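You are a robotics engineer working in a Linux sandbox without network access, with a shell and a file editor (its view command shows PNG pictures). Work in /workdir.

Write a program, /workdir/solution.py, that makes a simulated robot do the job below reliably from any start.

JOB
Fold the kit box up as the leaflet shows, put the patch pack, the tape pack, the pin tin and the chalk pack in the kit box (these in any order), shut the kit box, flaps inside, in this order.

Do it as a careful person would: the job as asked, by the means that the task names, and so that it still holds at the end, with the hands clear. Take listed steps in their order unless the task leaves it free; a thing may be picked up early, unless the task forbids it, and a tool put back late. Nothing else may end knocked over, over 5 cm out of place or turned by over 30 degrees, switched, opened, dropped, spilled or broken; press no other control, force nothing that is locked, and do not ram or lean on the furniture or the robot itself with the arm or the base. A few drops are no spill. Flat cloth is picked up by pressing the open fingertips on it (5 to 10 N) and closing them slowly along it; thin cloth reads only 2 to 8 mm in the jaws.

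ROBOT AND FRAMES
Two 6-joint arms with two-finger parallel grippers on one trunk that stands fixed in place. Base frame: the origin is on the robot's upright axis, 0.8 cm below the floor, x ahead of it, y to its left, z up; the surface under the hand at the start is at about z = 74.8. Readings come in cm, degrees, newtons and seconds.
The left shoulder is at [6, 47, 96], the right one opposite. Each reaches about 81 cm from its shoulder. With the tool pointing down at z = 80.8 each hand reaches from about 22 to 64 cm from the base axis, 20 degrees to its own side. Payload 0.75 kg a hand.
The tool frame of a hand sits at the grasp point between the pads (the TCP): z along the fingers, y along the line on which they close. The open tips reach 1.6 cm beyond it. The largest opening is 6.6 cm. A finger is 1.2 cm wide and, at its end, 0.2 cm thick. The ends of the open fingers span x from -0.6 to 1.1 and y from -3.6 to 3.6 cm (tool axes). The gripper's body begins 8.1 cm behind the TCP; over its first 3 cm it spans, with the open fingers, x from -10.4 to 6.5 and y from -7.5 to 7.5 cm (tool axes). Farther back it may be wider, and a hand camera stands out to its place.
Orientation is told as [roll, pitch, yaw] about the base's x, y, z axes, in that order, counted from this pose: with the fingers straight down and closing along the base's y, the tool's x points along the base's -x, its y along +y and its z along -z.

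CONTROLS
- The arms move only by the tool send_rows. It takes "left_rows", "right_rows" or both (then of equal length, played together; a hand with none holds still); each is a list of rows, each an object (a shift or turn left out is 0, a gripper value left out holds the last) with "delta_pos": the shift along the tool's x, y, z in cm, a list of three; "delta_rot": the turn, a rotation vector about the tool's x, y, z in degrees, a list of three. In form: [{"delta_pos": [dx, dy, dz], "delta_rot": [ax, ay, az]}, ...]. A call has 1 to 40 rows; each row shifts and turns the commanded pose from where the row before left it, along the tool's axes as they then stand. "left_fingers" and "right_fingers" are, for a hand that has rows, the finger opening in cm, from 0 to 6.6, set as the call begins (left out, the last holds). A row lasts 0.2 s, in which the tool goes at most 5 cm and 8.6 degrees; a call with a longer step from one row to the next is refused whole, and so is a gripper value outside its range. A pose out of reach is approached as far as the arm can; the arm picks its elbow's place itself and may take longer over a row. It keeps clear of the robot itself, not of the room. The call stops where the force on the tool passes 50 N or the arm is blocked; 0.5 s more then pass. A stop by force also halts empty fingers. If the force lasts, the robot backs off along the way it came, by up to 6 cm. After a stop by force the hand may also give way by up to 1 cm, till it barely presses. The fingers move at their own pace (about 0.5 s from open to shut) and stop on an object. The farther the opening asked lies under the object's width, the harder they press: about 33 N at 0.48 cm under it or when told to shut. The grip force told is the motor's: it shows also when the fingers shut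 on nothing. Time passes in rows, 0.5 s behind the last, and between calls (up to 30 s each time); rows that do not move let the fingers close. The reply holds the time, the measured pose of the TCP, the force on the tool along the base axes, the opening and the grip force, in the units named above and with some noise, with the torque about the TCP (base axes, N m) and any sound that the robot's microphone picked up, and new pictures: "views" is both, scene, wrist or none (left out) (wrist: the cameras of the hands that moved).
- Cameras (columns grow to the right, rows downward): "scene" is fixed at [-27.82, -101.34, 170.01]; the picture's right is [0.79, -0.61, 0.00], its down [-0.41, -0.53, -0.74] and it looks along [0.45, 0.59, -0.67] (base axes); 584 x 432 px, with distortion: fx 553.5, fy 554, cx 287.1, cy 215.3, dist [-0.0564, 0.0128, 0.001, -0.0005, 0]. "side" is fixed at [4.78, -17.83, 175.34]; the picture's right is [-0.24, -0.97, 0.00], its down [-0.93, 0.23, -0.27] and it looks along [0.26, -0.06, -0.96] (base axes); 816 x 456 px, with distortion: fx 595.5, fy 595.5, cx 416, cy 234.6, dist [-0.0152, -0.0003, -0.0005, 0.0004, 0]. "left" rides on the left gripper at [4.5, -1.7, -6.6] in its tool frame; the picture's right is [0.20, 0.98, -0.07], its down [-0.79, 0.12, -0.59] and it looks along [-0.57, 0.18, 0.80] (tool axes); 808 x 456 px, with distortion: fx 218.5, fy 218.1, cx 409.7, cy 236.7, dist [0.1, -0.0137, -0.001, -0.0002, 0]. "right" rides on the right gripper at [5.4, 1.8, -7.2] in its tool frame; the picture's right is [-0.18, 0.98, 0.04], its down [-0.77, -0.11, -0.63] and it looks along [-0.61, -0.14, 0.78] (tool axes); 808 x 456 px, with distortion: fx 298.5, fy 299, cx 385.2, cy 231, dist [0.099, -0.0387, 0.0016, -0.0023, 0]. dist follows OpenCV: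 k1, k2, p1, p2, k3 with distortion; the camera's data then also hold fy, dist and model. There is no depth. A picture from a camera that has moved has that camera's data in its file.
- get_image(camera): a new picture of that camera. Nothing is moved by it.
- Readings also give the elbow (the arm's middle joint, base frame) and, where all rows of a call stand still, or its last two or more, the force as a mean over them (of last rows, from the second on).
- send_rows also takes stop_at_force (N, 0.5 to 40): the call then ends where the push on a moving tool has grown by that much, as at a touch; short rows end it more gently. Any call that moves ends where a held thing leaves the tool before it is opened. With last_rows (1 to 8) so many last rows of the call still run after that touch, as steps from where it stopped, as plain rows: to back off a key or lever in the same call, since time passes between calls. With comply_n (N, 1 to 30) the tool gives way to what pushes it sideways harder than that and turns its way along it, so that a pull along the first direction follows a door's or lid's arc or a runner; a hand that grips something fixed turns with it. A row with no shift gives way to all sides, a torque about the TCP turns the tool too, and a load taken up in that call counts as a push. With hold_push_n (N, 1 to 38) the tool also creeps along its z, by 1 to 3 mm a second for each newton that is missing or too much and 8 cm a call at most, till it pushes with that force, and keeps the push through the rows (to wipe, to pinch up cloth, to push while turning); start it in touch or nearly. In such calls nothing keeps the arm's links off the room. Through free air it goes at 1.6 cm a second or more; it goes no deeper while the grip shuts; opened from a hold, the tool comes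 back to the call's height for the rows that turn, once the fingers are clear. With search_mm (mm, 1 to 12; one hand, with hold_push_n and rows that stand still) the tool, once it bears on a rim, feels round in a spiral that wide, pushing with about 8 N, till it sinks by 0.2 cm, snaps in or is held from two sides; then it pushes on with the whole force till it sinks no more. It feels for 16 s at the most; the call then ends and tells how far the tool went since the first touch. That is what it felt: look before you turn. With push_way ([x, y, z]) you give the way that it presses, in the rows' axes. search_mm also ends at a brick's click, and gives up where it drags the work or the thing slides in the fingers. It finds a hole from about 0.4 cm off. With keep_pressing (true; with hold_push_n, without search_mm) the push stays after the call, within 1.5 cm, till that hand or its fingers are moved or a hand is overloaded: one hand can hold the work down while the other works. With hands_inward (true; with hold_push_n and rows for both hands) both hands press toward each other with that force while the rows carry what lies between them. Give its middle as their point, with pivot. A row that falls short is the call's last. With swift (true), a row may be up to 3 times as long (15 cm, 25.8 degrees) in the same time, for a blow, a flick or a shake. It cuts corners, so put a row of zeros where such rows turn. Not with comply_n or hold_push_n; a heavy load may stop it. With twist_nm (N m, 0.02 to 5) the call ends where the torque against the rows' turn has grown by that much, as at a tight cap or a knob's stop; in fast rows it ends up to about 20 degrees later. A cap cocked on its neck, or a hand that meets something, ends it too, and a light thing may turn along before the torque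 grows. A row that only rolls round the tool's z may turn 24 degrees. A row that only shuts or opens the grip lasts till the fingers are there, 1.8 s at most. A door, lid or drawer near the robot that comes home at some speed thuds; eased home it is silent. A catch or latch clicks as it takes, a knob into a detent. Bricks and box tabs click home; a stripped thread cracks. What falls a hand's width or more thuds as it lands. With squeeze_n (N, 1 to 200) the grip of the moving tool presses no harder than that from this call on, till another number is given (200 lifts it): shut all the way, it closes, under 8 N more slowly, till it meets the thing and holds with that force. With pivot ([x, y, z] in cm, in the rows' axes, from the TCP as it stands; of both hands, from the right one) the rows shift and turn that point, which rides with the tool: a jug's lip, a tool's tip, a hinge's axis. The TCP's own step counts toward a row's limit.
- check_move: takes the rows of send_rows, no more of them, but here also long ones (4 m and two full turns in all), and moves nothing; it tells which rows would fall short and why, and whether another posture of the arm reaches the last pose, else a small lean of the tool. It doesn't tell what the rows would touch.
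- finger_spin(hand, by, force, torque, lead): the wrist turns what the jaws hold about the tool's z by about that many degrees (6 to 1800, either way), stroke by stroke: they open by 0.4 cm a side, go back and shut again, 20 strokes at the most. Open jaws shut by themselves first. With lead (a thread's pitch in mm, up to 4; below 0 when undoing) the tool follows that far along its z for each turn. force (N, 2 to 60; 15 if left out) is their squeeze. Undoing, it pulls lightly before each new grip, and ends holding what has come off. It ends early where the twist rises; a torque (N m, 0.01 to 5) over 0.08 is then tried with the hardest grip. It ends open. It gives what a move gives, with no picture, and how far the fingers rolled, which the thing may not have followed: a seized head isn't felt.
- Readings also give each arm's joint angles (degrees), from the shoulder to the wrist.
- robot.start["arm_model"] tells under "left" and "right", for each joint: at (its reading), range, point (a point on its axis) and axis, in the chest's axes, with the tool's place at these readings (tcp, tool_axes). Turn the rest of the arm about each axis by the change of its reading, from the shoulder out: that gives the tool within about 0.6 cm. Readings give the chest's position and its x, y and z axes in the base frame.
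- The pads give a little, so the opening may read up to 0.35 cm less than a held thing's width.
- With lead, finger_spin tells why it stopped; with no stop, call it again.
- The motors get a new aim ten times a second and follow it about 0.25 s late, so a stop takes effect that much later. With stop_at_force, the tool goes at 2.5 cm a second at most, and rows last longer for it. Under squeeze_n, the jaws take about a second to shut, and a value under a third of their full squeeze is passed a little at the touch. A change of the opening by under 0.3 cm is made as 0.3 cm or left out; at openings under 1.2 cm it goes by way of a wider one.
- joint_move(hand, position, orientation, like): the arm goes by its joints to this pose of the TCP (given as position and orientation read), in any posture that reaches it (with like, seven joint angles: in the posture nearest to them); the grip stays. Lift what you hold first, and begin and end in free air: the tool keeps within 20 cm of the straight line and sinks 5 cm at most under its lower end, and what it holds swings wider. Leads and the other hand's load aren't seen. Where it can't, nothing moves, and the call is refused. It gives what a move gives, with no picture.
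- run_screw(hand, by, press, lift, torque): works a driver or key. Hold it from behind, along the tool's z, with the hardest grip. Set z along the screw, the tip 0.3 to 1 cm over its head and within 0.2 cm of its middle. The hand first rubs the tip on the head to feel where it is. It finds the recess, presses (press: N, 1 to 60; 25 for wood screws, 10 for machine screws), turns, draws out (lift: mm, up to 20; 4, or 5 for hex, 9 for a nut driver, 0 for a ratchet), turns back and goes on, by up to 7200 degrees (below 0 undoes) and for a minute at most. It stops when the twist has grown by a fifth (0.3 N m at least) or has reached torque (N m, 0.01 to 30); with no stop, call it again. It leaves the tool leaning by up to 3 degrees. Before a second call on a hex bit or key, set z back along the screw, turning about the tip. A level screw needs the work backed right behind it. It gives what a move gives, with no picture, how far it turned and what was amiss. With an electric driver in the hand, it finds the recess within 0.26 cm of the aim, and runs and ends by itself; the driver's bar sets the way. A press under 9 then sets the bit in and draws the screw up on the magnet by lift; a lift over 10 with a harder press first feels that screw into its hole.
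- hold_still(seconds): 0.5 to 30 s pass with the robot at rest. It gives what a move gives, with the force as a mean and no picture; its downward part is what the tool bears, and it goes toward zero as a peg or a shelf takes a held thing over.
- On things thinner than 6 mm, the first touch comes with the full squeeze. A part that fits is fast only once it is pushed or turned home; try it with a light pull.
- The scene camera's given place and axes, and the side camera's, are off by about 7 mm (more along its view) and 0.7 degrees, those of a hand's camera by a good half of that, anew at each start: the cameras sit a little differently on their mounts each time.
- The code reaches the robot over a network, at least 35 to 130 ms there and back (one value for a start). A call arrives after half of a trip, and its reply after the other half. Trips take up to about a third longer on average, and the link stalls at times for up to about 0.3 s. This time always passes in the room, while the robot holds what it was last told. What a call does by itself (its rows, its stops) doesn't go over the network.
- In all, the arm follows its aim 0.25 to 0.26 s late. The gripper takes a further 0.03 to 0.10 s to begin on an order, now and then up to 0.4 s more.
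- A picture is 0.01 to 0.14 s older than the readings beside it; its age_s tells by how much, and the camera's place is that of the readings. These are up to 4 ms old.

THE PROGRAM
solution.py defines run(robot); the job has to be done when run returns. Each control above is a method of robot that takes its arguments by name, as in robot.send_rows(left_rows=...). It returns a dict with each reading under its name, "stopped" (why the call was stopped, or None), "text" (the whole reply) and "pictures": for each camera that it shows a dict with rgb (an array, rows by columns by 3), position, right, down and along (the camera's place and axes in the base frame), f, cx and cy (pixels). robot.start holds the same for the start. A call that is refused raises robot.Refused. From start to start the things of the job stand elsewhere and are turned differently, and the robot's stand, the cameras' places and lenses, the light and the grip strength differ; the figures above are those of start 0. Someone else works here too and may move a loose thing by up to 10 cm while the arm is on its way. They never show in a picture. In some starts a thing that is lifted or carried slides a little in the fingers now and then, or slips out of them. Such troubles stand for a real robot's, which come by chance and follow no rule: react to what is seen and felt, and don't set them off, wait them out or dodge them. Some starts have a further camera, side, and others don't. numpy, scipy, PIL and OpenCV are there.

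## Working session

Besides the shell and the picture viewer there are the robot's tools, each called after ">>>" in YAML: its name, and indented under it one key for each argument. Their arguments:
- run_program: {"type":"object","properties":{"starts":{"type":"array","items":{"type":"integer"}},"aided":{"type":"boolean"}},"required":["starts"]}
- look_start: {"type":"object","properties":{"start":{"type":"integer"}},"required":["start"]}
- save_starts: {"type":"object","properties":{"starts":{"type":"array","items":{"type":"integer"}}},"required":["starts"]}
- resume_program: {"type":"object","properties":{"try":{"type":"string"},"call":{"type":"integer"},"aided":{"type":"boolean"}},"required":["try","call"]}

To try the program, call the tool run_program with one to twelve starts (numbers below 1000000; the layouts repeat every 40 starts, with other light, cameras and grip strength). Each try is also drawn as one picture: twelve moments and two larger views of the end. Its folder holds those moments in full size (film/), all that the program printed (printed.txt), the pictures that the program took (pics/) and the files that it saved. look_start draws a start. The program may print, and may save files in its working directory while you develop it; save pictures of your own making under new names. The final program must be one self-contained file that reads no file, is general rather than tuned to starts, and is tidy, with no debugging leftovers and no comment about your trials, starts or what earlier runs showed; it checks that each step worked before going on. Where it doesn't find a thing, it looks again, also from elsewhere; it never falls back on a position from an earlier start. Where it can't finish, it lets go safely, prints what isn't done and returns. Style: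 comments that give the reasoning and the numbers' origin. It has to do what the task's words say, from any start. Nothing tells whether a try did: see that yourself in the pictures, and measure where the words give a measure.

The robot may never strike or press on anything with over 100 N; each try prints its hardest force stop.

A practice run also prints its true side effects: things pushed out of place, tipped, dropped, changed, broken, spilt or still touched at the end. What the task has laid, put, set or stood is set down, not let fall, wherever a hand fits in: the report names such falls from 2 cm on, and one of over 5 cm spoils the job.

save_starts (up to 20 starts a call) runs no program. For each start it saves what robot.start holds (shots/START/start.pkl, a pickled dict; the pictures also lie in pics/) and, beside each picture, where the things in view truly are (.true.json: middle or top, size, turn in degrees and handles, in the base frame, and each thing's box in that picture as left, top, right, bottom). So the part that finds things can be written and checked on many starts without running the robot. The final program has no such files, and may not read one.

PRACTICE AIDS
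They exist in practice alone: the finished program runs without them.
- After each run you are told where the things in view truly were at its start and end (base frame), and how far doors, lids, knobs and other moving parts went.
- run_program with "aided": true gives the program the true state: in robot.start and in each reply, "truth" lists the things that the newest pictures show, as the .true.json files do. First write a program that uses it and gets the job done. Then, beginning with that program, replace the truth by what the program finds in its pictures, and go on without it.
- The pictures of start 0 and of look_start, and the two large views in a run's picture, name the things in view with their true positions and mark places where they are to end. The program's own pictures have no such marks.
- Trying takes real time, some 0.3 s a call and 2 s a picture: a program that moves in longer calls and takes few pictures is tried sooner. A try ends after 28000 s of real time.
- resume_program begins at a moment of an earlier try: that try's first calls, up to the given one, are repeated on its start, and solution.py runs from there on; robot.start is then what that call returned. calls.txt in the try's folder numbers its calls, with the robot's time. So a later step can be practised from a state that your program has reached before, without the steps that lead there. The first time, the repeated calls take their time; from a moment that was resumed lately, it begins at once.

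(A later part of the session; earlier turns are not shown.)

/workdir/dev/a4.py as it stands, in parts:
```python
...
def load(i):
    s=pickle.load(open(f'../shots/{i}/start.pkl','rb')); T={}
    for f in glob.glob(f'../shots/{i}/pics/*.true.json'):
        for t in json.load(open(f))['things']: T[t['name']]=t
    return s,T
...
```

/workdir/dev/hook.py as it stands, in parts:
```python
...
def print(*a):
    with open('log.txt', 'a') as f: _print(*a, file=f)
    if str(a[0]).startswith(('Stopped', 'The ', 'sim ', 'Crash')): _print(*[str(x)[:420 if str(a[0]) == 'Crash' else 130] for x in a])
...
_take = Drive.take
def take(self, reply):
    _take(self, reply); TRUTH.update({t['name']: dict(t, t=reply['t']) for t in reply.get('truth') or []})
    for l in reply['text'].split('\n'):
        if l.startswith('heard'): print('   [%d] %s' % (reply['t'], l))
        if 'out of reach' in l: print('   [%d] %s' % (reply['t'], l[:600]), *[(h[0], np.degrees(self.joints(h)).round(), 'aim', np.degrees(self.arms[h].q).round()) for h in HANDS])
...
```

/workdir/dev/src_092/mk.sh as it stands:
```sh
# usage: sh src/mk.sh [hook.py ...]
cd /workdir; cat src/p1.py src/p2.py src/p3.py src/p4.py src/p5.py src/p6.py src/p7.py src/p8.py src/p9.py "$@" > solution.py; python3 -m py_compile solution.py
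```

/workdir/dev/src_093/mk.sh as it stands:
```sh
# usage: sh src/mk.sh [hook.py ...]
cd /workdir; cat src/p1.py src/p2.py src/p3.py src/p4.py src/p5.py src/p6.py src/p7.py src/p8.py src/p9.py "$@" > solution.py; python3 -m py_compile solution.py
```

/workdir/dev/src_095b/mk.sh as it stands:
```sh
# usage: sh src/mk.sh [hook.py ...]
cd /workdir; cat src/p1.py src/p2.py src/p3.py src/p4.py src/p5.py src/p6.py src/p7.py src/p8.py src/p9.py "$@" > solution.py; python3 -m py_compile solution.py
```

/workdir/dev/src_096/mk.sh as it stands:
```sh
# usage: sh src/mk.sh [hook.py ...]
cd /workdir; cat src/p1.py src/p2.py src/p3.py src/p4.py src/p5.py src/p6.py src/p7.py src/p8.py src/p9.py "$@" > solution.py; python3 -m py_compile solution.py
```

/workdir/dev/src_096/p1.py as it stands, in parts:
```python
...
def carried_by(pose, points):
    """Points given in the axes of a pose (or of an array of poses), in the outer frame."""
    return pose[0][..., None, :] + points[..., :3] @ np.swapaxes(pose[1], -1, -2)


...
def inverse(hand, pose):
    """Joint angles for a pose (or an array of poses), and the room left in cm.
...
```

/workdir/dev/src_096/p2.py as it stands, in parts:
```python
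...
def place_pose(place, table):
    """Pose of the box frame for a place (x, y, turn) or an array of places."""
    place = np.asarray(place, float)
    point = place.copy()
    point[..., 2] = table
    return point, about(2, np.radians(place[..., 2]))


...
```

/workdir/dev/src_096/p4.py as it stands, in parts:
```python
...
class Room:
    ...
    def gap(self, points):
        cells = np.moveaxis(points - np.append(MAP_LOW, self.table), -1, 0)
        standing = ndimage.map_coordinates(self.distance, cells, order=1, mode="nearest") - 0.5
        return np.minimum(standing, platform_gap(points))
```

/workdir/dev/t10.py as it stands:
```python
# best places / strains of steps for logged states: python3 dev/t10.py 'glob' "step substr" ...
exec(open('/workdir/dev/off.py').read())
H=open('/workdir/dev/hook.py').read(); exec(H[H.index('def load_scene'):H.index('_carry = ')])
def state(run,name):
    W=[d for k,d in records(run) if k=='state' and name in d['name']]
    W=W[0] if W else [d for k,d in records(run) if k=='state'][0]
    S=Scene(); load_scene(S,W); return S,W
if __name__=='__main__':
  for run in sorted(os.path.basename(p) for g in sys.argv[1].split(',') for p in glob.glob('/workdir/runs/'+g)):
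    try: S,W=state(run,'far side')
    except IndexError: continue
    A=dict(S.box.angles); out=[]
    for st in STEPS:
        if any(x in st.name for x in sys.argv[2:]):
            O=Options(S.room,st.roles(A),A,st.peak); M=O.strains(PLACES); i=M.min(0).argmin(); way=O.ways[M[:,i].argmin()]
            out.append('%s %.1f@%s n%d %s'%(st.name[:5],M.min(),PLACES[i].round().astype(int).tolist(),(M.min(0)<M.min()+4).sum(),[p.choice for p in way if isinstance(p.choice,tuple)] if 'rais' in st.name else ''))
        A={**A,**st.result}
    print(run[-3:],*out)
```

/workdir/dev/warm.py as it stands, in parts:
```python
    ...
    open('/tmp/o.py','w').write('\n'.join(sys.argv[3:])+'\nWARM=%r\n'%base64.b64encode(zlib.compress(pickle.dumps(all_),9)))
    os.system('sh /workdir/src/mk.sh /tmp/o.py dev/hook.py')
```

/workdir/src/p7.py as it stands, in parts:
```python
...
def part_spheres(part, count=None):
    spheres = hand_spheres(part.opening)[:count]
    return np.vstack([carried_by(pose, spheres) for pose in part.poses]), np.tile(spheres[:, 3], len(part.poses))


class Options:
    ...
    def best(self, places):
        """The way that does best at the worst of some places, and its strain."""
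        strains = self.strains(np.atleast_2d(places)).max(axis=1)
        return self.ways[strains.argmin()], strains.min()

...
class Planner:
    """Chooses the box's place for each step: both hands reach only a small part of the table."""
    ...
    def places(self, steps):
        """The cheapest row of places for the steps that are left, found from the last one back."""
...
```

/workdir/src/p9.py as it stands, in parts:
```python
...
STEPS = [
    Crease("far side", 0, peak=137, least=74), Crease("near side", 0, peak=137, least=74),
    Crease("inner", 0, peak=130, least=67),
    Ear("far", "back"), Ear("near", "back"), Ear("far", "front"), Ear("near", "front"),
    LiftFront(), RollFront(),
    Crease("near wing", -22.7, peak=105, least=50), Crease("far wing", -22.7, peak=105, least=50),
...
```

```bash
cd /workdir; cat > dev/t36.py <<'EOF'
__name__='x'; exec(open('/workdir/dev/t10.py').read())
import pickle
print({j['range'].__repr__() for j in pickle.load(open(sorted(__import__('glob').glob('/workdir/shots/*/start.pkl'))[0],'rb'))['arm_model']['left']['joints']} if 0 else '')
for run in sys.argv[1:]:
    S=state(run,'bringing'); S=S[0] if type(S) is tuple else S
    P=Planner(S,STEPS[-2:]); pl=P.places(STEPS[-2:])[0]; o=P.options[STEPS[-2]]
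    for pl in (pl,np.array([38,-6,-37.5]),np.array([36,-6,-37.5]),np.array([38,-8,-37.5])):
      (r,l),s=o.best(pl); B=place_pose(pl,S.box.table); print(run,pl,s)
      for p in (l,r):
        c,rad=part_spheres(p); print('  gap',(S.room.gap(carried_by(B,c))-rad).reshape(len(p.poses),-1).min(axis=1))
        for x in p.poses:
            q,m=inverse(p.hand,(carried_by(B,x[0])[0],B[1]@x[1])); 
            if m<3: print('   ',p.hand,np.degrees(q).round(),round(m,1))
EOF
python3 dev/t36.py 096_start201; python3 -c "
import pickle,glob
m=pickle.load(open(sorted(glob.glob('/workdir/shots/*/start.pkl'))[0],'rb'))['arm_model']['left']; print(str(m)[:1200])"
```

```text
096_start201 [ 40. -12. -30.] 13.20001744007897
  gap [ 0.8   6.49 12.24  2.01]
    left [ -57.   38.   94. -106.   35.  120.] 0.9
    left [-48.  65.  41. -68.  78. 106.] 0.8
    left [-41.  67.  57. -83.  80. 134.] 0.2
  gap [5.03 1.63 6.65 4.83]
    right [ 32.  59.  49.  33.  78. 104.] 2.3
    right [ 22.  60.  39.  32.  91. 101.] 1.1
096_start201 [ 38.   -6.  -37.5] 80.76432251615584
  gap [-0.78  6.29  9.66 -2.78]
    left [ -50.   31.  108. -101.   46.  127.] 2.1
    left [-36.  63.  66. -76.  88. 141.] 1.3
  gap [ 7.17  4.7  10.8   7.75]
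    right [ 37.  59.  49.  35.  71. 114.] 2.3
096_start201 [ 36.   -6.  -37.5] 53.42550912676512
  gap [-0.78  4.92  8.76 -2.01]
    left [ -52.   30.  111. -105.   45.  130.] 1.2
    left [-37.  60.  72. -77.  87. 144.] 1.9
  gap [ 8.89  6.16 12.35  9.3 ]
096_start201 [ 38.   -8.  -37.5] 14.987695427754748
  gap [-0.78  6.29 10.75 -0.92]
    left [ -52.   33.  104. -101.   45.  125.] 2.3
    left [-46.  58.  55. -66.  84. 116.] 2.6
    left [-38.  65.  61. -77.  88. 138.] 0.7
  gap [ 7.05  4.2  10.36  7.4 ]
{'at': [64.82, 39.97, 0.0, 45.45, 0.06, 95.63, 64.48], 'range': [[-175.0, 175.0], [-104.0, 70.0], [0.0, 0.0], [2.0, 178.0], [-175.0, 175.0], [-105.0, 126.0], [-175.0, 175.0]], 'point': [[6.0, 47.0, -4.8], [6.0, 47.0, 0.0], [6.0, 47.0, 0.0], [16.14, 25.43, 19.17], [24.63, 7.39, 20.76], [28.87, -1.63, 21.56], [28.78, -1.46, 11.09]], 'axis': [[0.0, 0.0, -1.0], [0.9049, 0.4255, 0.0], [0.0, 0.0, 0.0], [0.9049, 0.4255, 0.0], [-0.4242, 0.9021, -0.0798], [0.905, 0.4254, -0.0011], [0.0087, -0.0161, 0.9998]], 'slides': [False, False, False, False, False, False, False], 'tcp': [28.7, -1.31, 1.59], 'tool_axes': [[-1.0, 0.0051, 0.008], [0.0053, 0.9999, 0.016], [-0.0079, 0.0161, -0.9998]]}
```

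```bash
cd /workdir; for r in runs/08[7-9]* runs/090* runs/096*; do echo $r $(stat -c '%w' $r | cut -c12-19) $(stat -c '%y' $r/calls.txt | cut -c12-19) $(tail -1 $r/printed.txt | cut -c1-60); done
```

```text
runs/087_start125 19:47:11 00:00:00 sim 2760 real 848
runs/088_start125 19:47:13 00:00:00 sim 2310 real 329
runs/089_start125 19:47:13 00:00:00 sim 2312 real 288
runs/090_start125 19:47:13 00:00:00 sim 2308 real 307
runs/096_start201 08:11:40 00:00:00 sim 2906 real 3035
runs/096_start204 08:13:04 00:00:00 sim 2573 real 2575
runs/096_start215 08:12:23 00:00:00 sim 3739 real 4256
runs/096_start219 08:11:57 00:00:00 sim 2609 real 2740
runs/096_start220 08:11:55 00:00:00
runs/096_start221 08:12:53 00:00:00 sim 2187 real 2244
runs/096_start223 08:13:08 00:00:00 sim 2359 real 2348
runs/096_start224 08:12:52 00:00:00 sim 2585 real 2615
runs/096_start227 08:11:56 00:00:00 sim 3140 real 3496
runs/096_start228 08:12:23 00:00:00 sim 2727 real 2926
```

```bash
cd /workdir; python3 - <<'EOF'
s=open('dev/hook.py').read()
s=s.replace("""def take(self, reply):
    _take(self, reply);""","""T_START = time.time()
def take(self, reply):
    if time.time() - T_START > globals().get('CAP', 1e9): raise GeneratorExit('Stopped by the time cap')
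    _take(self, reply);""")
open('dev/hook.py','w').write(s)
EOF
printf 'VERBOSE=("bringing","shutting")\nCAP=3050\n' > /tmp/o.py; sh src/mk.sh /tmp/o.py dev/hook.py; rm -rf dev/src_097; cp -r src dev/src_097; df -h /workdir | tail -1; timeout 200 sh dev/dry.sh 096_start227 | tail -5 | cut -c1-300
```

```text
/dev/vda        252G   16G   66G  20% /
227 t1386 cpu43 <fasi>ch:L3>40,19 <nesi>pa:L3>30,21 M(42,-20,22) <baea>pi:L3>32,29 M(40,-4,22) <frea>ta:L3>54,15 <newi>M(44,0,-7) <thli>M(38,2,15) <tapa>L1 <piti>L2 <papa>L2 <chpa>L1 <wiin>M(38,-6,-37) <thli>
```

>>> run_program:
  starts: [201,215,219,227,228,224,229,230,231,220]
  aided: true

```text
start 201: the program ran to its end; ended at 2623 s after 1321 calls; force stops 0; side effects: none; picture: runs/097_start201/film.png
truly, at the start (base frame, cm): kit box middle [36.5, -26.4, 73.4], turned 165.0 degrees; patch pack middle [54.2, 13.0, 74.3], turned -117.0 degrees; kit box inside top [36.4, -26.5, 73.6], turned 165.0 degrees; tape pack middle [47.8, 7.9, 74.2], turned -12.0 degrees; pin tin middle [30.7, 6.1, 74.3], turned 36.0 degrees; chalk pack middle [37.5, -3.2, 74.2], turned 74.0 degrees; kit box right side middle [25.5, -23.5, 73.4], turned to -0.0 degrees (shut 90.0, open 0.0); kit box front wall middle [39.2, -15.9, 73.4], turned to -0.0 degrees (shut 90.0, open 0.0); kit box wall top middle [40.0, -13.0, 73.4], turned to -0.0 degrees (shut 90.0, open 0.0); kit box right front ear middle [28.3, -13.1, 73.4], turned to -0.0 degrees (shut 90.0, open 0.0); kit box back wall middle [33.7, -36.9, 73.4], turned to -0.0 degrees (shut 90.0, open 0.0); kit box left side middle [47.4, -29.3, 73.4], turned to -0.0 degrees (shut 90.0, open 0.0); kit box inner wall middle [40.7, -10.2, 73.4], turned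 to -0.0 degrees (shut 90.0, open 0.0); kit box right back ear middle [22.8, -33.9, 73.4], turned to 0.0 degrees (shut 90.0, open 0.0); kit box left front ear middle [50.1, -18.9, 73.4], turned to -0.0 degrees (shut 90.0, open 0.0); leaflet middle [62.8, -26.4, 86.6], turned -102.0 degrees
truly, at the end (base frame, cm): kit box middle [45.3, 6.0, 73.4], turned 133.0 degrees; patch pack middle [40.5, 9.6, 74.6], turned 43.0 degrees; kit box inside top [45.2, 5.9, 73.6], turned 133.0 degrees; tape pack middle [44.6, 11.8, 74.5], turned 133.0 degrees; pin tin middle [49.2, 8.0, 74.6], turned -145.0 degrees; chalk pack middle [43.4, 6.3, 74.5], turned 43.0 degrees; kit box left lid wing middle [38.4, -12.8, 80.6], turned to 66.0 degrees (shut 90.0, open 0.0); kit box lid flap middle [28.2, -10.0, 86.2], turned to 76.6 degrees (shut 90.0, open 0.0); kit box wall top middle [51.1, 11.4, 78.8], turned to 88.9 degrees (shut 90.0, open 0.0); leaflet middle [62.9, -26.3, 86.6], turned -102.0 degrees; kit box lid middle [31.5, -7.0, 79.0], turned to 40.7 degrees (shut 90.0, open 0.0); side wall middle [51.3, 22.6, 79.0], turned -80.0 degrees; kit box left back ear middle [43.8, -3.3, 76.1], turned to 96.0 degrees (shut 90.0, open 0.0); kit box inner wall middle [50.8, 11.1, 76.2], turned to 90.3 degrees (shut 90.0, open 0.0); kit box front wall middle [51.3, 11.6, 76.1], turned to 89.5 degrees (shut 90.0, open 0.0); kit box right side middle [39.4, 12.4, 76.1], turned to 89.1 degrees (shut 90.0, open 0.0)
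truly, parts that move: kit box right side turns from 90 (shut) to 0 (open) degrees: -0 at the start, -0 to 142.8 on the way, 89.1 at the end; kit box front wall turns from 90 (shut) to 0 (open) degrees: -0 at the start, -0.1 to 91.5 on the way, 89.5 at the end; kit box wall top turns from 90 (shut) to 0 (open) degrees: -0 at the start, -0.3 to 93.9 on the way, 88.9 at the end; kit box right front ear turns from 90 (shut) to 0 (open) degrees: -0 at the start, -18.1 to 164.4 on the way, 89.6 at the end; kit box back wall turns from 90 (shut) to 0 (open) degrees: -0 at the start, -0.9 to 90.7 on the way, 3.1 at the end; kit box left side turns from 90 (shut) to 0 (open) degrees: -0 at the start, -0 to 142.1 on the way, 89.1 at the end; kit box inner wall turns from 90 (shut) to 0 (open) degrees: -0 at the start, -0.4 to 133 on the way, 90.3 at the end; kit box right back ear turns from 90 (shut) to 0 (open) degrees: 0 at the start, -18.1 to 162.1 on the way, 96.5 at the end
Stopped by the time cap
sim 2581 real 3057 MB 420

start 215: the program ran to its end; ended at 2676 s after 1362 calls; force stops 0; side effects: none; picture: runs/097_start215/film.png
truly, at the start (base frame, cm): kit box middle [34.8, -26.0, 74.6], turned 172.0 degrees; patch pack middle [37.2, 22.2, 75.5], turned 22.0 degrees; kit box inside top [34.7, -26.1, 74.7], turned 172.0 degrees; tape pack middle [36.3, 0.7, 75.3], turned 25.0 degrees; pin tin middle [54.2, 9.2, 75.4], turned -153.0 degrees; chalk pack middle [46.0, 3.3, 75.4], turned 138.0 degrees; side wall middle [51.5, 22.1, 80.7], turned -130.0 degrees; kit box front wall middle [36.3, -15.2, 74.6], turned to -0.0 degrees (shut 90.0, open 0.0); kit box inner wall middle [37.1, -9.4, 74.6], turned to -0.0 degrees (shut 90.0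, open 0.0); kit box wall top middle [36.7, -12.3, 74.6], turned to -0.0 degrees (shut 90.0, open 0.0); kit box left front ear middle [47.5, -16.9, 74.6], turned to -0.0 degrees (shut 90.0, open 0.0); kit box left side middle [46.0, -27.5, 74.6], turned to -0.0 degrees (shut 90.0, open 0.0); kit box right front ear middle [25.1, -13.7, 74.6], turned to -0.0 degrees (shut 90.0, open 0.0); kit box right side middle [23.6, -24.4, 74.6], turned to -0.0 degrees (shut 90.0, open 0.0); kit box back wall middle [33.2, -36.7, 74.6], turned to -0.0 degrees (shut 90.0, open 0.0); side wall middle [55.5, 26.8, 80.7], turned -130.0 degrees
truly, at the end (base frame, cm): kit box inside top [40.0, -6.5, 74.7], turned 143.0 degrees; rod collar middle [36.1, 37.5, 74.9], turned 53.0 degrees; reel rod middle [53.5, 39.6, 81.8], turned 79.0 degrees; rod collar middle [43.9, 48.9, 74.9], turned 39.0 degrees; side wall middle [51.5, 22.1, 80.7], turned -130.0 degrees; side wall middle [55.5, 26.8, 80.7], turned -130.0 degrees; kit box back wall middle [35.3, -12.9, 77.2], turned to 90.4 degrees (shut 90.0, open 0.0); slotted block middle [53.5, 24.5, 75.6], turned -130.0 degrees; rod block middle [58.2, 38.6, 75.9], turned -101.0 degrees; reel rod middle [62.9, 37.7, 81.8], turned 79.0 degrees; leaflet middle [64.4, -32.1, 87.7], turned -103.0 degrees
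truly, parts that move: kit box front wall turns from 90 (shut) to 0 (open) degrees: -0 at the start, -0.1 to 91.5 on the way, 89.5 at the end; kit box inner wall turns from 90 (shut) to 0 (open) degrees: -0 at the start, -0.5 to 132 on the way, 96.7 at the end; kit box wall top turns from 90 (shut) to 0 (open) degrees: -0 at the start, -0.3 to 83.6 on the way, 82.5 at the end; kit box left front ear turns from 90 (shut) to 0 (open) degrees: -0 at the start, -13.2 to 159.7 on the way, 89.6 at the end; kit box left side turns from 90 (shut) to 0 (open) degrees: -0 at the start, -0 to 141.8 on the way, 89.7 at the end; kit box right front ear turns from 90 (shut) to 0 (open) degrees: -0 at the start, -8.2 to 163.7 on the way, 89.6 at the end; kit box right side turns from 90 (shut) to 0 (open) degrees: -0 at the start, -0 to 138.6 on the way, 89.7 at the end; kit box back wall turns from 90 (shut) to 0 (open) degrees: -0 at the start, -0.2 to 90.6 on the way, 90.4 at the end
The kit box is folded, packed and shut.
sim 2675 real 2977 MB 422

start 219: the program ran to its end; ended at 2289 s after 1199 calls; force stops 1, the hardest at 50 N; side effects: none; picture: runs/097_start219/film.png
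truly, at the start (base frame, cm): kit box middle [35.6, -14.2, 74.2], turned 165.0 degrees; patch pack middle [47.4, 33.1, 75.0], turned 114.0 degrees; kit box inside top [35.6, -14.4, 74.3], turned 165.0 degrees; tape pack middle [58.4, 13.5, 74.9], turned 92.0 degrees; pin tin middle [33.9, 19.2, 75.1], turned -66.0 degrees; chalk pack middle [47.8, 23.6, 75.0], turned 128.0 degrees; side wall middle [51.7, 42.0, 80.0], turned -96.0 degrees; kit box front wall middle [38.5, -3.8, 74.2], turned to -0.0 degrees (shut 90.0, open 0.0); kit box wall top middle [39.3, -0.9, 74.2], turned to -0.0 degrees (shut 90.0, open 0.0); kit box right front ear middle [27.6, -0.9, 74.2], turned to -0.0 degrees (shut 90.0, open 0.0); kit box right side middle [24.7, -11.2, 74.2], turned to -0.0 degrees (shut 90.0, open 0.0); kit box inner wall middle [40.1, 1.9, 74.2], turned to -0.0 degrees (shut 90.0, open 0.0); kit box left front ear middle [49.4, -6.9, 74.2], turned to -0.0 degrees (shut 90.0, open 0.0); side wall middle [52.3, 47.8, 80.0], turned -96.0 degrees; kit box left side middle [46.5, -17.2, 74.2], turned to -0.0 degrees (shut 90.0, open 0.0); slotted block middle [52.0, 44.9, 75.2], turned -96.0 degrees
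truly, at the end (base frame, cm): kit box inside top [39.2, -3.6, 74.3], turned 146.0 degrees; rod collar middle [37.0, 50.4, 74.5], turned 86.0 degrees; side wall middle [51.7, 42.0, 80.0], turned -96.0 degrees; side wall middle [52.3, 47.8, 80.0], turned -96.0 degrees; reel rod middle [49.5, 56.4, 80.9], turned 90.0 degrees; rod collar middle [40.7, 59.7, 74.5], turned 109.0 degrees; slotted block middle [52.0, 44.9, 75.2], turned -96.0 degrees; kit box back wall middle [34.7, -10.2, 76.9], turned to 90.4 degrees (shut 90.0, open 0.0)
truly, parts that move: kit box front wall turns from 90 (shut) to 0 (open) degrees: -0 at the start, -0.1 to 90.7 on the way, 89.5 at the end; kit box wall top turns from 90 (shut) to 0 (open) degrees: -0 at the start, -0.2 to 94 on the way, 92.4 at the end; kit box right front ear turns from 90 (shut) to 0 (open) degrees: -0 at the start, -11.8 to 160.8 on the way, 89.6 at the end; kit box right side turns from 90 (shut) to 0 (open) degrees: -0 at the start, -0 to 140.3 on the way, 90 at the end; kit box inner wall turns from 90 (shut) to 0 (open) degrees: -0 at the start, -0.5 to 128.3 on the way, 86.9 at the end; kit box left front ear turns from 90 (shut) to 0 (open) degrees: -0 at the start, -10.4 to 154.2 on the way, 89.6 at the end; kit box left side turns from 90 (shut) to 0 (open) degrees: -0 at the start, -0 to 139.7 on the way, 89.7 at the end; kit box back wall turns from 90 (shut) to 0 (open) degrees: -0 at the start, -1.5 to 90.6 on the way, 90.4 at the end
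The kit box is folded, packed and shut.
sim 2288 real 2573 MB 421

start 227: the program ran to its end; ended at 2387 s after 1263 calls; force stops 0; side effects: none; picture: runs/097_start227/film.png
truly, at the start (base frame, cm): kit box middle [44.4, -17.7, 75.1], turned 178.0 degrees; patch pack middle [30.4, 3.1, 75.9], turned 97.0 degrees; kit box inside top [44.4, -17.8, 75.2], turned 178.0 degrees; tape pack middle [49.3, 14.8, 75.8], turned 6.0 degrees; pin tin middle [28.6, 11.1, 76.0], turned -65.0 degrees; chalk pack middle [45.3, 5.0, 75.8], turned 150.0 degrees; kit box right side middle [33.1, -17.3, 75.1], turned to -0.0 degrees (shut 90.0, open 0.0); kit box right front ear middle [33.5, -6.5, 75.1], turned to -0.0 degrees (shut 90.0, open 0.0); kit box right back ear middle [32.8, -28.0, 75.1], turned to 0.0 degrees (shut 90.0, open 0.0); kit box front wall middle [44.8, -6.8, 75.1], turned to -0.0 degrees (shut 90.0, open 0.0); kit box wall top middle [44.9, -3.9, 75.1], turned to -0.0 degrees (shut 90.0, open 0.0); kit box back wall middle [44.1, -28.5, 75.1], turned to -0.0 degrees (shut 90.0, open 0.0); side wall middle [46.7, 31.0, 80.6], turned -23.0 degrees; kit box inner wall middle [45.0, -0.9, 75.1], turned to -0.0 degrees (shut 90.0, open 0.0); side wall middle [51.8, 28.9, 80.6], turned -23.0 degrees; slotted block middle [49.3, 29.9, 76.0], turned -23.0 degrees
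truly, at the end (base frame, cm): kit box middle [39.2, -3.9, 75.1], turned 146.0 degrees; kit box inside top [39.1, -4.0, 75.2], turned 146.0 degrees; reel rod middle [38.9, 44.3, 81.5], turned 93.0 degrees; rod collar middle [24.8, 38.3, 75.4], turned 41.0 degrees; rod collar middle [31.8, 39.8, 75.4], turned 93.0 degrees; reel rod middle [47.4, 44.8, 81.5], turned 93.0 degrees; side wall middle [46.7, 31.0, 80.6], turned -23.0 degrees; rod block middle [43.1, 44.6, 76.2], turned -87.0 degrees; side wall middle [51.8, 28.9, 80.6], turned -23.0 degrees; slotted block middle [49.3, 29.9, 76.0], turned -23.0 degrees; dispenser base middle [41.7, 57.8, 76.1], turned -82.0 degrees; kit box back wall middle [34.7, -10.7, 77.7], turned to 90.5 degrees (shut 90.0, open 0.0); yellow ribbon reel middle [22.0, 70.9, 76.1], turned 74.0 degrees
truly, parts that move: kit box right side turns from 90 (shut) to 0 (open) degrees: -0 at the start, -0 to 141 on the way, 90 at the end; kit box right front ear turns from 90 (shut) to 0 (open) degrees: -0 at the start, -13.3 to 156.2 on the way, 89.6 at the end; kit box right back ear turns from 90 (shut) to 0 (open) degrees: 0 at the start, -13.2 to 158.3 on the way, 93.8 at the end; kit box front wall turns from 90 (shut) to 0 (open) degrees: -0 at the start, -0.1 to 90.5 on the way, 89.5 at the end; kit box wall top turns from 90 (shut) to 0 (open) degrees: -0 at the start, -0.1 to 93.8 on the way, 92.3 at the end; kit box back wall turns from 90 (shut) to 0 (open) degrees: -0 at the start, -1 to 90.6 on the way, 90.5 at the end; kit box inner wall turns from 90 (shut) to 0 (open) degrees: -0 at the start, -0.5 to 131.4 on the way, 87 at the end; kit box left side turns from 90 (shut) to 0 (open) degrees: -0 at the start, -0 to 140.6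 on the way, 89.7 at the end
The kit box is folded, packed and shut.
sim 2387 real 2620 MB 421

start 228: the program ran to its end; ended at 2522 s after 1317 calls; force stops 1, the hardest at 51 N; side effects: kit box flap is still touched; kit box right side is still touched; picture: runs/097_start228/film.png
truly, at the start (base frame, cm): kit box middle [35.8, -18.2, 74.4], turned -174.0 degrees; patch pack middle [57.1, 15.5, 75.2], turned -70.0 degrees; kit box inside top [35.8, -18.3, 74.5], turned -174.0 degrees; tape pack middle [47.3, 20.6, 75.1], turned -81.0 degrees; pin tin middle [32.3, 16.5, 75.2], turned -148.0 degrees; chalk pack middle [44.8, 7.9, 75.3], turned 163.0 degrees; kit box front wall middle [34.7, -7.4, 74.4], turned to -0.0 degrees (shut 90.0, open 0.0); kit box wall top middle [34.4, -4.4, 74.4], turned to -0.0 degrees (shut 90.0, open 0.0); kit box inner wall middle [34.1, -1.5, 74.4], turned to -0.0 degrees (shut 90.0, open 0.0); kit box right front ear middle [23.4, -8.6, 74.4], turned to -0.0 degrees (shut 90.0, open 0.0); kit box left front ear middle [45.9, -6.3, 74.4], turned to -0.0 degrees (shut 90.0, open 0.0); side wall middle [47.9, 29.7, 79.9], turned -107.0 degrees; kit box right side middle [24.5, -19.3, 74.4], turned to 0.0 degrees (shut 90.0, open 0.0); kit box left side middle [47.0, -17.0, 74.4], turned to -0.0 degrees (shut 90.0, open 0.0); side wall middle [49.5, 35.0, 79.9], turned -107.0 degrees; kit box back wall middle [36.9, -28.9, 74.4], turned to -0.0 degrees (shut 90.0, open 0.0)
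truly, at the end (base frame, cm): kit box middle [39.5, -9.5, 74.4], turned 56.0 degrees; patch pack middle [40.2, -3.1, 75.5], turned 56.0 degrees; kit box inside top [39.3, -9.4, 74.5], turned 56.0 degrees; tape pack middle [44.4, -7.3, 75.4], turned -124.0 degrees; pin tin middle [40.6, -12.4, 75.5], turned 48.0 degrees; chalk pack middle [37.4, -6.8, 75.6], turned -34.0 degrees; kit box lid flap middle [24.8, 0.3, 91.4], turned to 112.6 degrees (shut 90.0, open 0.0); kit box right side middle [44.2, -2.4, 77.1], turned to 91.3 degrees (shut 90.0, open 0.0); kit box wall top middle [46.0, -13.9, 79.7], turned to 86.6 degrees (shut 90.0, open 0.0); kit box inner wall middle [45.7, -13.7, 77.1], turned to 92.6 degrees (shut 90.0, open 0.0); kit box front wall middle [46.3, -14.1, 77.1], turned to 89.5 degrees (shut 90.0, open 0.0); kit box lid middle [26.1, -0.6, 84.5], turned to 19.9 degrees (shut 90.0, open 0.0); kit box left lid wing middle [22.2, -9.0, 85.7], turned to 62.5 degrees (shut 90.0, open 0.0); kit box right back ear middle [36.3, -0.6, 77.0], turned to 95.3 degrees (shut 90.0, open 0.0); kit box right lid wing middle [31.9, 7.8, 84.9], turned to 8.6 degrees (shut 90.0, open 0.0); kit box back wall middle [31.0, -3.9, 76.1], turned to 40.2 degrees (shut 90.0, open 0.0)
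truly, parts that move: kit box front wall turns from 90 (shut) to 0 (open) degrees: -0 at the start, -0.1 to 91.9 on the way, 89.5 at the end; kit box wall top turns from 90 (shut) to 0 (open) degrees: -0 at the start, -0.2 to 93.9 on the way, 86.6 at the end; kit box inner wall turns from 90 (shut) to 0 (open) degrees: -0 at the start, -0.4 to 126.1 on the way, 92.6 at the end; kit box right front ear turns from 90 (shut) to 0 (open) degrees: -0 at the start, -13.1 to 163.7 on the way, 89.6 at the end; kit box left front ear turns from 90 (shut) to 0 (open) degrees: -0 at the start, -7.8 to 157.3 on the way, 89.6 at the end; kit box right side turns from 90 (shut) to 0 (open) degrees: 0 at the start, 0 to 141 on the way, 91.3 at the end; kit box left side turns from 90 (shut) to 0 (open) degrees: -0 at the start, -0 to 138.4 on the way, 89.1 at the end; kit box back wall turns from 90 (shut) to 0 (open) degrees: -0 at the start, -1.1 to 90.7 on the way, 40.2 at the end
Stopped by the time cap
sim 2521 real 3050 MB 420

start 224: the program ran to its end; ended at 2424 s after 1245 calls; force stops 0; side effects: none; picture: runs/097_start224/film.png
truly, at the start (base frame, cm): kit box middle [35.2, -18.6, 73.6], turned -171.0 degrees; patch pack middle [39.6, 14.5, 74.5], turned -150.0 degrees; kit box inside top [35.2, -18.7, 73.8], turned -171.0 degrees; tape pack middle [44.0, 32.9, 74.5], turned -28.0 degrees; pin tin middle [24.9, 10.9, 74.5], turned 30.0 degrees; chalk pack middle [28.0, 29.5, 74.4], turned -163.0 degrees; kit box front wall middle [33.6, -7.9, 73.6], turned to -0.0 degrees (shut 90.0, open 0.0); kit box wall top middle [33.1, -4.9, 73.6], turned to -0.0 degrees (shut 90.0, open 0.0); side wall middle [34.8, 39.6, 79.1], turned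 -74.0 degrees; kit box inner wall middle [32.7, -2.0, 73.6], turned to -0.0 degrees (shut 90.0, open 0.0); kit box right front ear middle [22.4, -9.6, 73.6], turned to -0.0 degrees (shut 90.0, open 0.0); kit box right side middle [24.0, -20.3, 73.6], turned to -0.0 degrees (shut 90.0, open 0.0); kit box left front ear middle [44.7, -6.2, 73.6], turned to -0.0 degrees (shut 90.0, open 0.0); kit box left side middle [46.4, -16.9, 73.6], turned to -0.0 degrees (shut 90.0, open 0.0); side wall middle [33.2, 44.9, 79.1], turned -74.0 degrees; kit box back wall middle [36.8, -29.3, 73.6], turned to -0.0 degrees (shut 90.0, open 0.0)
truly, at the end (base frame, cm): kit box middle [39.0, -4.6, 73.6], turned 145.0 degrees; kit box inside top [38.9, -4.8, 73.8], turned 145.0 degrees; side wall middle [34.8, 39.6, 79.1], turned -74.0 degrees; side wall middle [33.2, 44.9, 79.1], turned -74.0 degrees; reel rod middle [25.8, 51.0, 79.9], turned 118.0 degrees; reel rod middle [33.1, 54.8, 79.9], turned 118.0 degrees; slotted block middle [34.0, 42.3, 74.6], turned -74.0 degrees; rod block middle [29.4, 52.9, 74.8], turned -62.0 degrees; kit box back wall middle [34.3, -11.3, 76.3], turned to 90.4 degrees (shut 90.0, open 0.0); dispenser base middle [29.0, 69.5, 74.8], turned -62.0 degrees
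truly, parts that move: kit box front wall turns from 90 (shut) to 0 (open) degrees: -0 at the start, -0.1 to 91.8 on the way, 89.5 at the end; kit box wall top turns from 90 (shut) to 0 (open) degrees: -0 at the start, -0.4 to 94 on the way, 92.4 at the end; kit box inner wall turns from 90 (shut) to 0 (open) degrees: -0 at the start, -0.4 to 129.9 on the way, 86.8 at the end; kit box right front ear turns from 90 (shut) to 0 (open) degrees: -0 at the start, -1.9 to 157 on the way, 89.6 at the end; kit box right side turns from 90 (shut) to 0 (open) degrees: -0 at the start, -0 to 135.3 on the way, 90 at the end; kit box left front ear turns from 90 (shut) to 0 (open) degrees: -0 at the start, -13 to 163.9 on the way, 89.6 at the end; kit box left side turns from 90 (shut) to 0 (open) degrees: -0 at the start, -0 to 140.9 on the way, 89.7 at the end; kit box back wall turns from 90 (shut) to 0 (open) degrees: -0 at the start, -1.1 to 90.7 on the way, 90.4 at the end
The kit box is folded, packed and shut.
sim 2423 real 2704 MB 421

start 229: the program ran to its end; ended at 2356 s after 1214 calls; force stops 1, the hardest at 50 N; side effects: none; picture: runs/097_start229/film.png
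truly, at the start (base frame, cm): kit box middle [39.0, -26.5, 74.8], turned 164.0 degrees; patch pack middle [60.4, 14.8, 75.7], turned -154.0 degrees; kit box inside top [39.0, -26.7, 75.0], turned 164.0 degrees; tape pack middle [35.7, 5.2, 75.6], turned -156.0 degrees; pin tin middle [44.2, 8.9, 75.7], turned 2.0 degrees; chalk pack middle [44.0, 24.9, 75.6], turned -178.0 degrees; kit box front wall middle [41.9, -16.1, 74.8], turned to -0.0 degrees (shut 90.0, open 0.0); kit box right side middle [28.1, -23.4, 74.8], turned to -0.0 degrees (shut 90.0, open 0.0); kit box right front ear middle [31.0, -13.1, 74.8], turned to -0.0 degrees (shut 90.0, open 0.0); kit box wall top middle [42.8, -13.2, 74.8], turned to 0.0 degrees (shut 90.0, open 0.0); kit box inner wall middle [43.6, -10.4, 74.8], turned to 0.0 degrees (shut 90.0, open 0.0); kit box left side middle [49.9, -29.6, 74.8], turned to -0.0 degrees (shut 90.0, open 0.0); kit box back wall middle [36.1, -36.9, 74.8], turned to 0.0 degrees (shut 90.0, open 0.0); kit box left front ear middle [52.8, -19.2, 74.8], turned to -0.0 degrees (shut 90.0, open 0.0); kit box right back ear middle [25.2, -33.8, 74.8], turned to 0.0 degrees (shut 90.0, open 0.0); kit box left back ear middle [47.0, -39.9, 74.8], turned to 0.0 degrees (shut 90.0, open 0.0)
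truly, at the end (base frame, cm): rod collar middle [45.0, 52.0, 75.2], turned 114.0 degrees; reel rod middle [54.0, 53.6, 81.3], turned 82.0 degrees; rod collar middle [42.6, 59.5, 75.2], turned 111.0 degrees; side wall middle [57.7, 36.8, 80.8], turned -75.0 degrees; side wall middle [59.2, 31.0, 80.8], turned -75.0 degrees; kit box back wall middle [35.4, -10.5, 77.5], turned to 89.3 degrees (shut 90.0, open 0.0); slotted block middle [58.4, 33.9, 75.9], turned -75.0 degrees
truly, parts that move: kit box front wall turns from 90 (shut) to 0 (open) degrees: -0 at the start, -0.3 to 91.9 on the way, 89.5 at the end; kit box right side turns from 90 (shut) to 0 (open) degrees: -0 at the start, -0 to 138.8 on the way, 90.9 at the end; kit box right front ear turns from 90 (shut) to 0 (open) degrees: -0 at the start, -8.6 to 157.5 on the way, 89.6 at the end; kit box wall top turns from 90 (shut) to 0 (open) degrees: 0 at the start, -0.2 to 93.9 on the way, 92.4 at the end; kit box inner wall turns from 90 (shut) to 0 (open) degrees: 0 at the start, -0.4 to 128.2 on the way, 86.8 at the end; kit box left side turns from 90 (shut) to 0 (open) degrees: -0 at the start, -0 to 138.1 on the way, 89.7 at the end; kit box back wall turns from 90 (shut) to 0 (open) degrees: 0 at the start, -1 to 90.6 on the way, 89.3 at the end; kit box left front ear turns from 90 (shut) to 0 (open) degrees: -0 at the start, -7.2 to 161.3 on the way, 89.6 at the end
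The kit box is folded, packed and shut.
sim 2355 real 2676 MB 421

start 230: the program ran to its end; ended at 2417 s after 1236 calls; force stops 0; side effects: none; picture: runs/097_start230/film.png
truly, at the start (base frame, cm): kit box middle [32.8, -16.3, 73.6], turned 171.0 degrees; patch pack middle [41.6, 6.4, 74.5], turned -40.0 degrees; kit box inside top [32.7, -16.5, 73.7], turned 171.0 degrees; tape pack middle [44.4, 16.3, 74.3], turned 135.0 degrees; pin tin middle [34.5, 9.9, 74.4], turned -39.0 degrees; chalk pack middle [53.2, 9.2, 74.3], turned -14.0 degrees; kit box left side middle [44.0, -18.0, 73.6], turned to -0.0 degrees (shut 90.0, open 0.0); kit box front wall middle [34.4, -5.6, 73.6], turned to -0.0 degrees (shut 90.0, open 0.0); kit box left front ear middle [45.6, -7.4, 73.6], turned to -0.0 degrees (shut 90.0, open 0.0); kit box back wall middle [31.1, -27.0, 73.6], turned to -0.0 degrees (shut 90.0, open 0.0); kit box left back ear middle [42.3, -28.6, 73.6], turned to 0.0 degrees (shut 90.0, open 0.0); side wall middle [46.2, 31.7, 79.5], turned -70.0 degrees; kit box inner wall middle [35.3, 0.3, 73.6], turned to -0.0 degrees (shut 90.0, open 0.0); kit box wall top middle [34.9, -2.7, 73.6], turned to -0.0 degrees (shut 90.0, open 0.0); kit box right side middle [21.6, -14.6, 73.6], turned to -0.0 degrees (shut 90.0, open 0.0); kit box right front ear middle [23.2, -4.0, 73.6], turned to -0.0 degrees (shut 90.0, open 0.0)
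truly, at the end (base frame, cm): kit box inside top [39.6, -4.4, 73.7], turned 145.0 degrees; side wall middle [44.1, 37.4, 79.5], turned -70.0 degrees; rod collar middle [32.3, 42.4, 73.9], turned 29.0 degrees; side wall middle [46.2, 31.7, 79.5], turned -70.0 degrees; reel rod middle [45.3, 51.2, 79.8], turned 84.0 degrees; slotted block middle [45.2, 34.6, 74.6], turned -70.0 degrees; rod collar middle [33.7, 57.7, 73.9], turned 82.0 degrees; reel rod middle [53.6, 50.4, 79.8], turned 84.0 degrees; rod block middle [49.4, 50.8, 74.7], turned -96.0 degrees; kit box back wall middle [35.0, -11.0, 76.2], turned to 90.0 degrees (shut 90.0, open 0.0)
truly, parts that move: kit box left side turns from 90 (shut) to 0 (open) degrees: -0 at the start, -0 to 141.1 on the way, 89.7 at the end; kit box front wall turns from 90 (shut) to 0 (open) degrees: -0 at the start, -0.1 to 91.6 on the way, 89.5 at the end; kit box left front ear turns from 90 (shut) to 0 (open) degrees: -0 at the start, -13.4 to 156.9 on the way, 89.6 at the end; kit box back wall turns from 90 (shut) to 0 (open) degrees: -0 at the start, -0.5 to 90.6 on the way, 90 at the end; kit box left back ear turns from 90 (shut) to 0 (open) degrees: 0 at the start, -13.4 to 159.6 on the way, 93.9 at the end; kit box inner wall turns from 90 (shut) to 0 (open) degrees: -0 at the start, -0.1 to 131 on the way, 87.1 at the end; kit box wall top turns from 90 (shut) to 0 (open) degrees: -0 at the start, -0.6 to 93.9 on the way, 92.1 at the end; kit box right side turns from 90 (shut) to 0 (open) degrees: -0 at the start, -0 to 140.9 on the way, 89.8 at the end
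The kit box is folded, packed and shut.
sim 2417 real 2671 MB 422

start 231: the program ran to its end; ended at 2114 s after 1123 calls; force stops 0; side effects: none; picture: runs/097_start231/film.png
truly, at the start (base frame, cm): kit box middle [36.6, -8.8, 75.0], turned 166.0 degrees; patch pack middle [29.9, 23.0, 75.8], turned -6.0 degrees; kit box inside top [36.5, -9.0, 75.2], turned 166.0 degrees; tape pack middle [38.4, 18.4, 75.7], turned -100.0 degrees; pin tin middle [38.4, 29.2, 75.9], turned -145.0 degrees; chalk pack middle [47.1, 24.0, 75.9], turned 170.0 degrees; side wall middle [50.2, 42.1, 81.2], turned -123.0 degrees; kit box front wall middle [39.2, 1.7, 75.0], turned to -0.0 degrees (shut 90.0, open 0.0); kit box wall top middle [39.9, 4.6, 75.0], turned to -0.0 degrees (shut 90.0, open 0.0); kit box right front ear middle [28.2, 4.4, 75.0], turned to -0.0 degrees (shut 90.0, open 0.0); kit box right side middle [25.6, -6.1, 75.0], turned to -0.0 degrees (shut 90.0, open 0.0); kit box inner wall middle [40.7, 7.4, 75.0], turned to -0.0 degrees (shut 90.0, open 0.0); side wall middle [53.6, 47.3, 81.2], turned -123.0 degrees; kit box left front ear middle [50.1, -1.2, 75.0], turned to -0.0 degrees (shut 90.0, open 0.0); slotted block middle [51.9, 44.7, 76.1], turned -123.0 degrees; kit box left side middle [47.5, -11.6, 75.0], turned to -0.0 degrees (shut 90.0, open 0.0)
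truly, at the end (base frame, cm): kit box middle [37.5, -5.7, 75.0], turned 144.0 degrees; kit box inside top [37.4, -5.8, 75.2], turned 144.0 degrees; side wall middle [50.2, 42.1, 81.2], turned -123.0 degrees; reel rod middle [41.5, 59.1, 82.2], turned 88.0 degrees; side wall middle [53.6, 47.3, 81.2], turned -123.0 degrees; slotted block middle [51.9, 44.7, 76.1], turned -123.0 degrees; kit box left back ear middle [37.7, -15.2, 77.7], turned to 95.0 degrees (shut 90.0, open 0.0); reel rod middle [51.0, 58.9, 82.2], turned 88.0 degrees; rod block middle [46.2, 59.0, 76.3], turned -92.0 degrees; kit box back wall middle [32.7, -12.3, 77.7], turned to 90.2 degrees (shut 90.0, open 0.0); rod collar middle [27.1, 66.3, 75.4], turned 139.0 degrees; kit box left lid wing middle [44.1, -10.7, 77.9], turned to 88.0 degrees (shut 90.0, open 0.0); kit box lid middle [37.2, -6.1, 80.0], turned to 92.3 degrees (shut 90.0, open 0.0)
truly, parts that move: kit box front wall turns from 90 (shut) to 0 (open) degrees: -0 at the start, -0.2 to 91 on the way, 89.5 at the end; kit box wall top turns from 90 (shut) to 0 (open) degrees: -0 at the start, -0.1 to 89.9 on the way, 88.5 at the end; kit box right front ear turns from 90 (shut) to 0 (open) degrees: -0 at the start, -13.2 to 159.6 on the way, 89.6 at the end; kit box right side turns from 90 (shut) to 0 (open) degrees: -0 at the start, -0 to 141 on the way, 89.7 at the end; kit box inner wall turns from 90 (shut) to 0 (open) degrees: -0 at the start, -0.3 to 129 on the way, 90.7 at the end; kit box left front ear turns from 90 (shut) to 0 (open) degrees: -0 at the start, -6 to 155.3 on the way, 89.6 at the end; kit box left side turns from 90 (shut) to 0 (open) degrees: -0 at the start, -0 to 137.5 on the way, 89.8 at the end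; kit box lid flap turns from 90 (shut) to 0 (open) degrees: 0 at the start, 0 to 156.5 on the way, 93 at the end
The kit box is folded, packed and shut.
sim 2114 real 2370 MB 420

start 220: the program ran to its end; ended at 2243 s after 1206 calls; force stops 1, the hardest at 50 N; side effects: none; picture: runs/097_start220/film.png
truly, at the start (base frame, cm): kit box middle [36.0, -23.6, 73.4], turned -175.0 degrees; patch pack middle [34.7, 16.8, 74.3], turned -60.0 degrees; kit box inside top [36.0, -23.7, 73.5], turned -175.0 degrees; tape pack middle [55.1, 3.7, 74.2], turned -62.0 degrees; pin tin middle [30.2, 7.8, 74.2], turned 109.0 degrees; chalk pack middle [26.6, 1.3, 74.2], turned 166.0 degrees; kit box front wall middle [35.0, -12.8, 73.4], turned to -0.0 degrees (shut 90.0, open 0.0); kit box wall top middle [34.7, -9.8, 73.4], turned to -0.0 degrees (shut 90.0, open 0.0); kit box right side middle [24.7, -24.6, 73.4], turned to -0.0 degrees (shut 90.0, open 0.0); kit box left side middle [47.3, -22.5, 73.4], turned to -0.0 degrees (shut 90.0, open 0.0); kit box back wall middle [37.0, -34.3, 73.4], turned to -0.0 degrees (shut 90.0, open 0.0); kit box right front ear middle [23.8, -13.9, 73.4], turned to -0.0 degrees (shut 90.0, open 0.0); kit box left front ear middle [46.3, -11.8, 73.4], turned to -0.0 degrees (shut 90.0, open 0.0); kit box inner wall middle [34.5, -6.9, 73.4], turned to -0.0 degrees (shut 90.0, open 0.0); kit box right back ear middle [25.7, -35.3, 73.4], turned to 0.0 degrees (shut 90.0, open 0.0); kit box left back ear middle [48.2, -33.2, 73.4], turned to 0.0 degrees (shut 90.0, open 0.0)
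truly, at the end (base frame, cm): kit box inside top [38.7, -4.5, 73.5], turned 142.0 degrees; reel rod middle [37.3, 43.0, 80.7], turned 86.0 degrees; rod collar middle [25.2, 40.0, 73.8], turned 31.0 degrees; reel rod middle [47.0, 42.2, 80.7], turned 86.0 degrees; rod collar middle [28.5, 48.9, 73.8], turned 61.0 degrees; rod block middle [42.1, 42.6, 74.7], turned -94.0 degrees; side wall middle [49.1, 30.4, 79.1], turned -111.0 degrees; side wall middle [47.3, 25.8, 79.0], turned -111.0 degrees; slotted block middle [48.1, 27.7, 74.4], turned -111.0 degrees; dispenser base middle [45.3, 58.4, 74.5], turned -88.0 degrees; kit box back wall middle [33.7, -10.8, 76.0], turned to 89.9 degrees (shut 90.0, open 0.0)
truly, parts that move: kit box front wall turns from 90 (shut) to 0 (open) degrees: -0 at the start, -0.1 to 91.4 on the way, 89.5 at the end; kit box wall top turns from 90 (shut) to 0 (open) degrees: -0 at the start, -0.5 to 92.7 on the way, 91.4 at the end; kit box right side turns from 90 (shut) to 0 (open) degrees: -0 at the start, -0 to 137.6 on the way, 89.6 at the end; kit box left side turns from 90 (shut) to 0 (open) degrees: -0 at the start, -0 to 141.6 on the way, 89.7 at the end; kit box back wall turns from 90 (shut) to 0 (open) degrees: -0 at the start, -1.2 to 90.6 on the way, 89.9 at the end; kit box right front ear turns from 90 (shut) to 0 (open) degrees: -0 at the start, -6.2 to 160.4 on the way, 89.6 at the end; kit box left front ear turns from 90 (shut) to 0 (open) degrees: -0 at the start, -14.5 to 159.3 on the way, 89.6 at the end; kit box inner wall turns from 90 (shut) to 0 (open) degrees: -0 at the start, -0.4 to 129.3 on the way, 87.8 at the end
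The kit box is folded, packed and shut.
sim 2243 real 2432 MB 420
```

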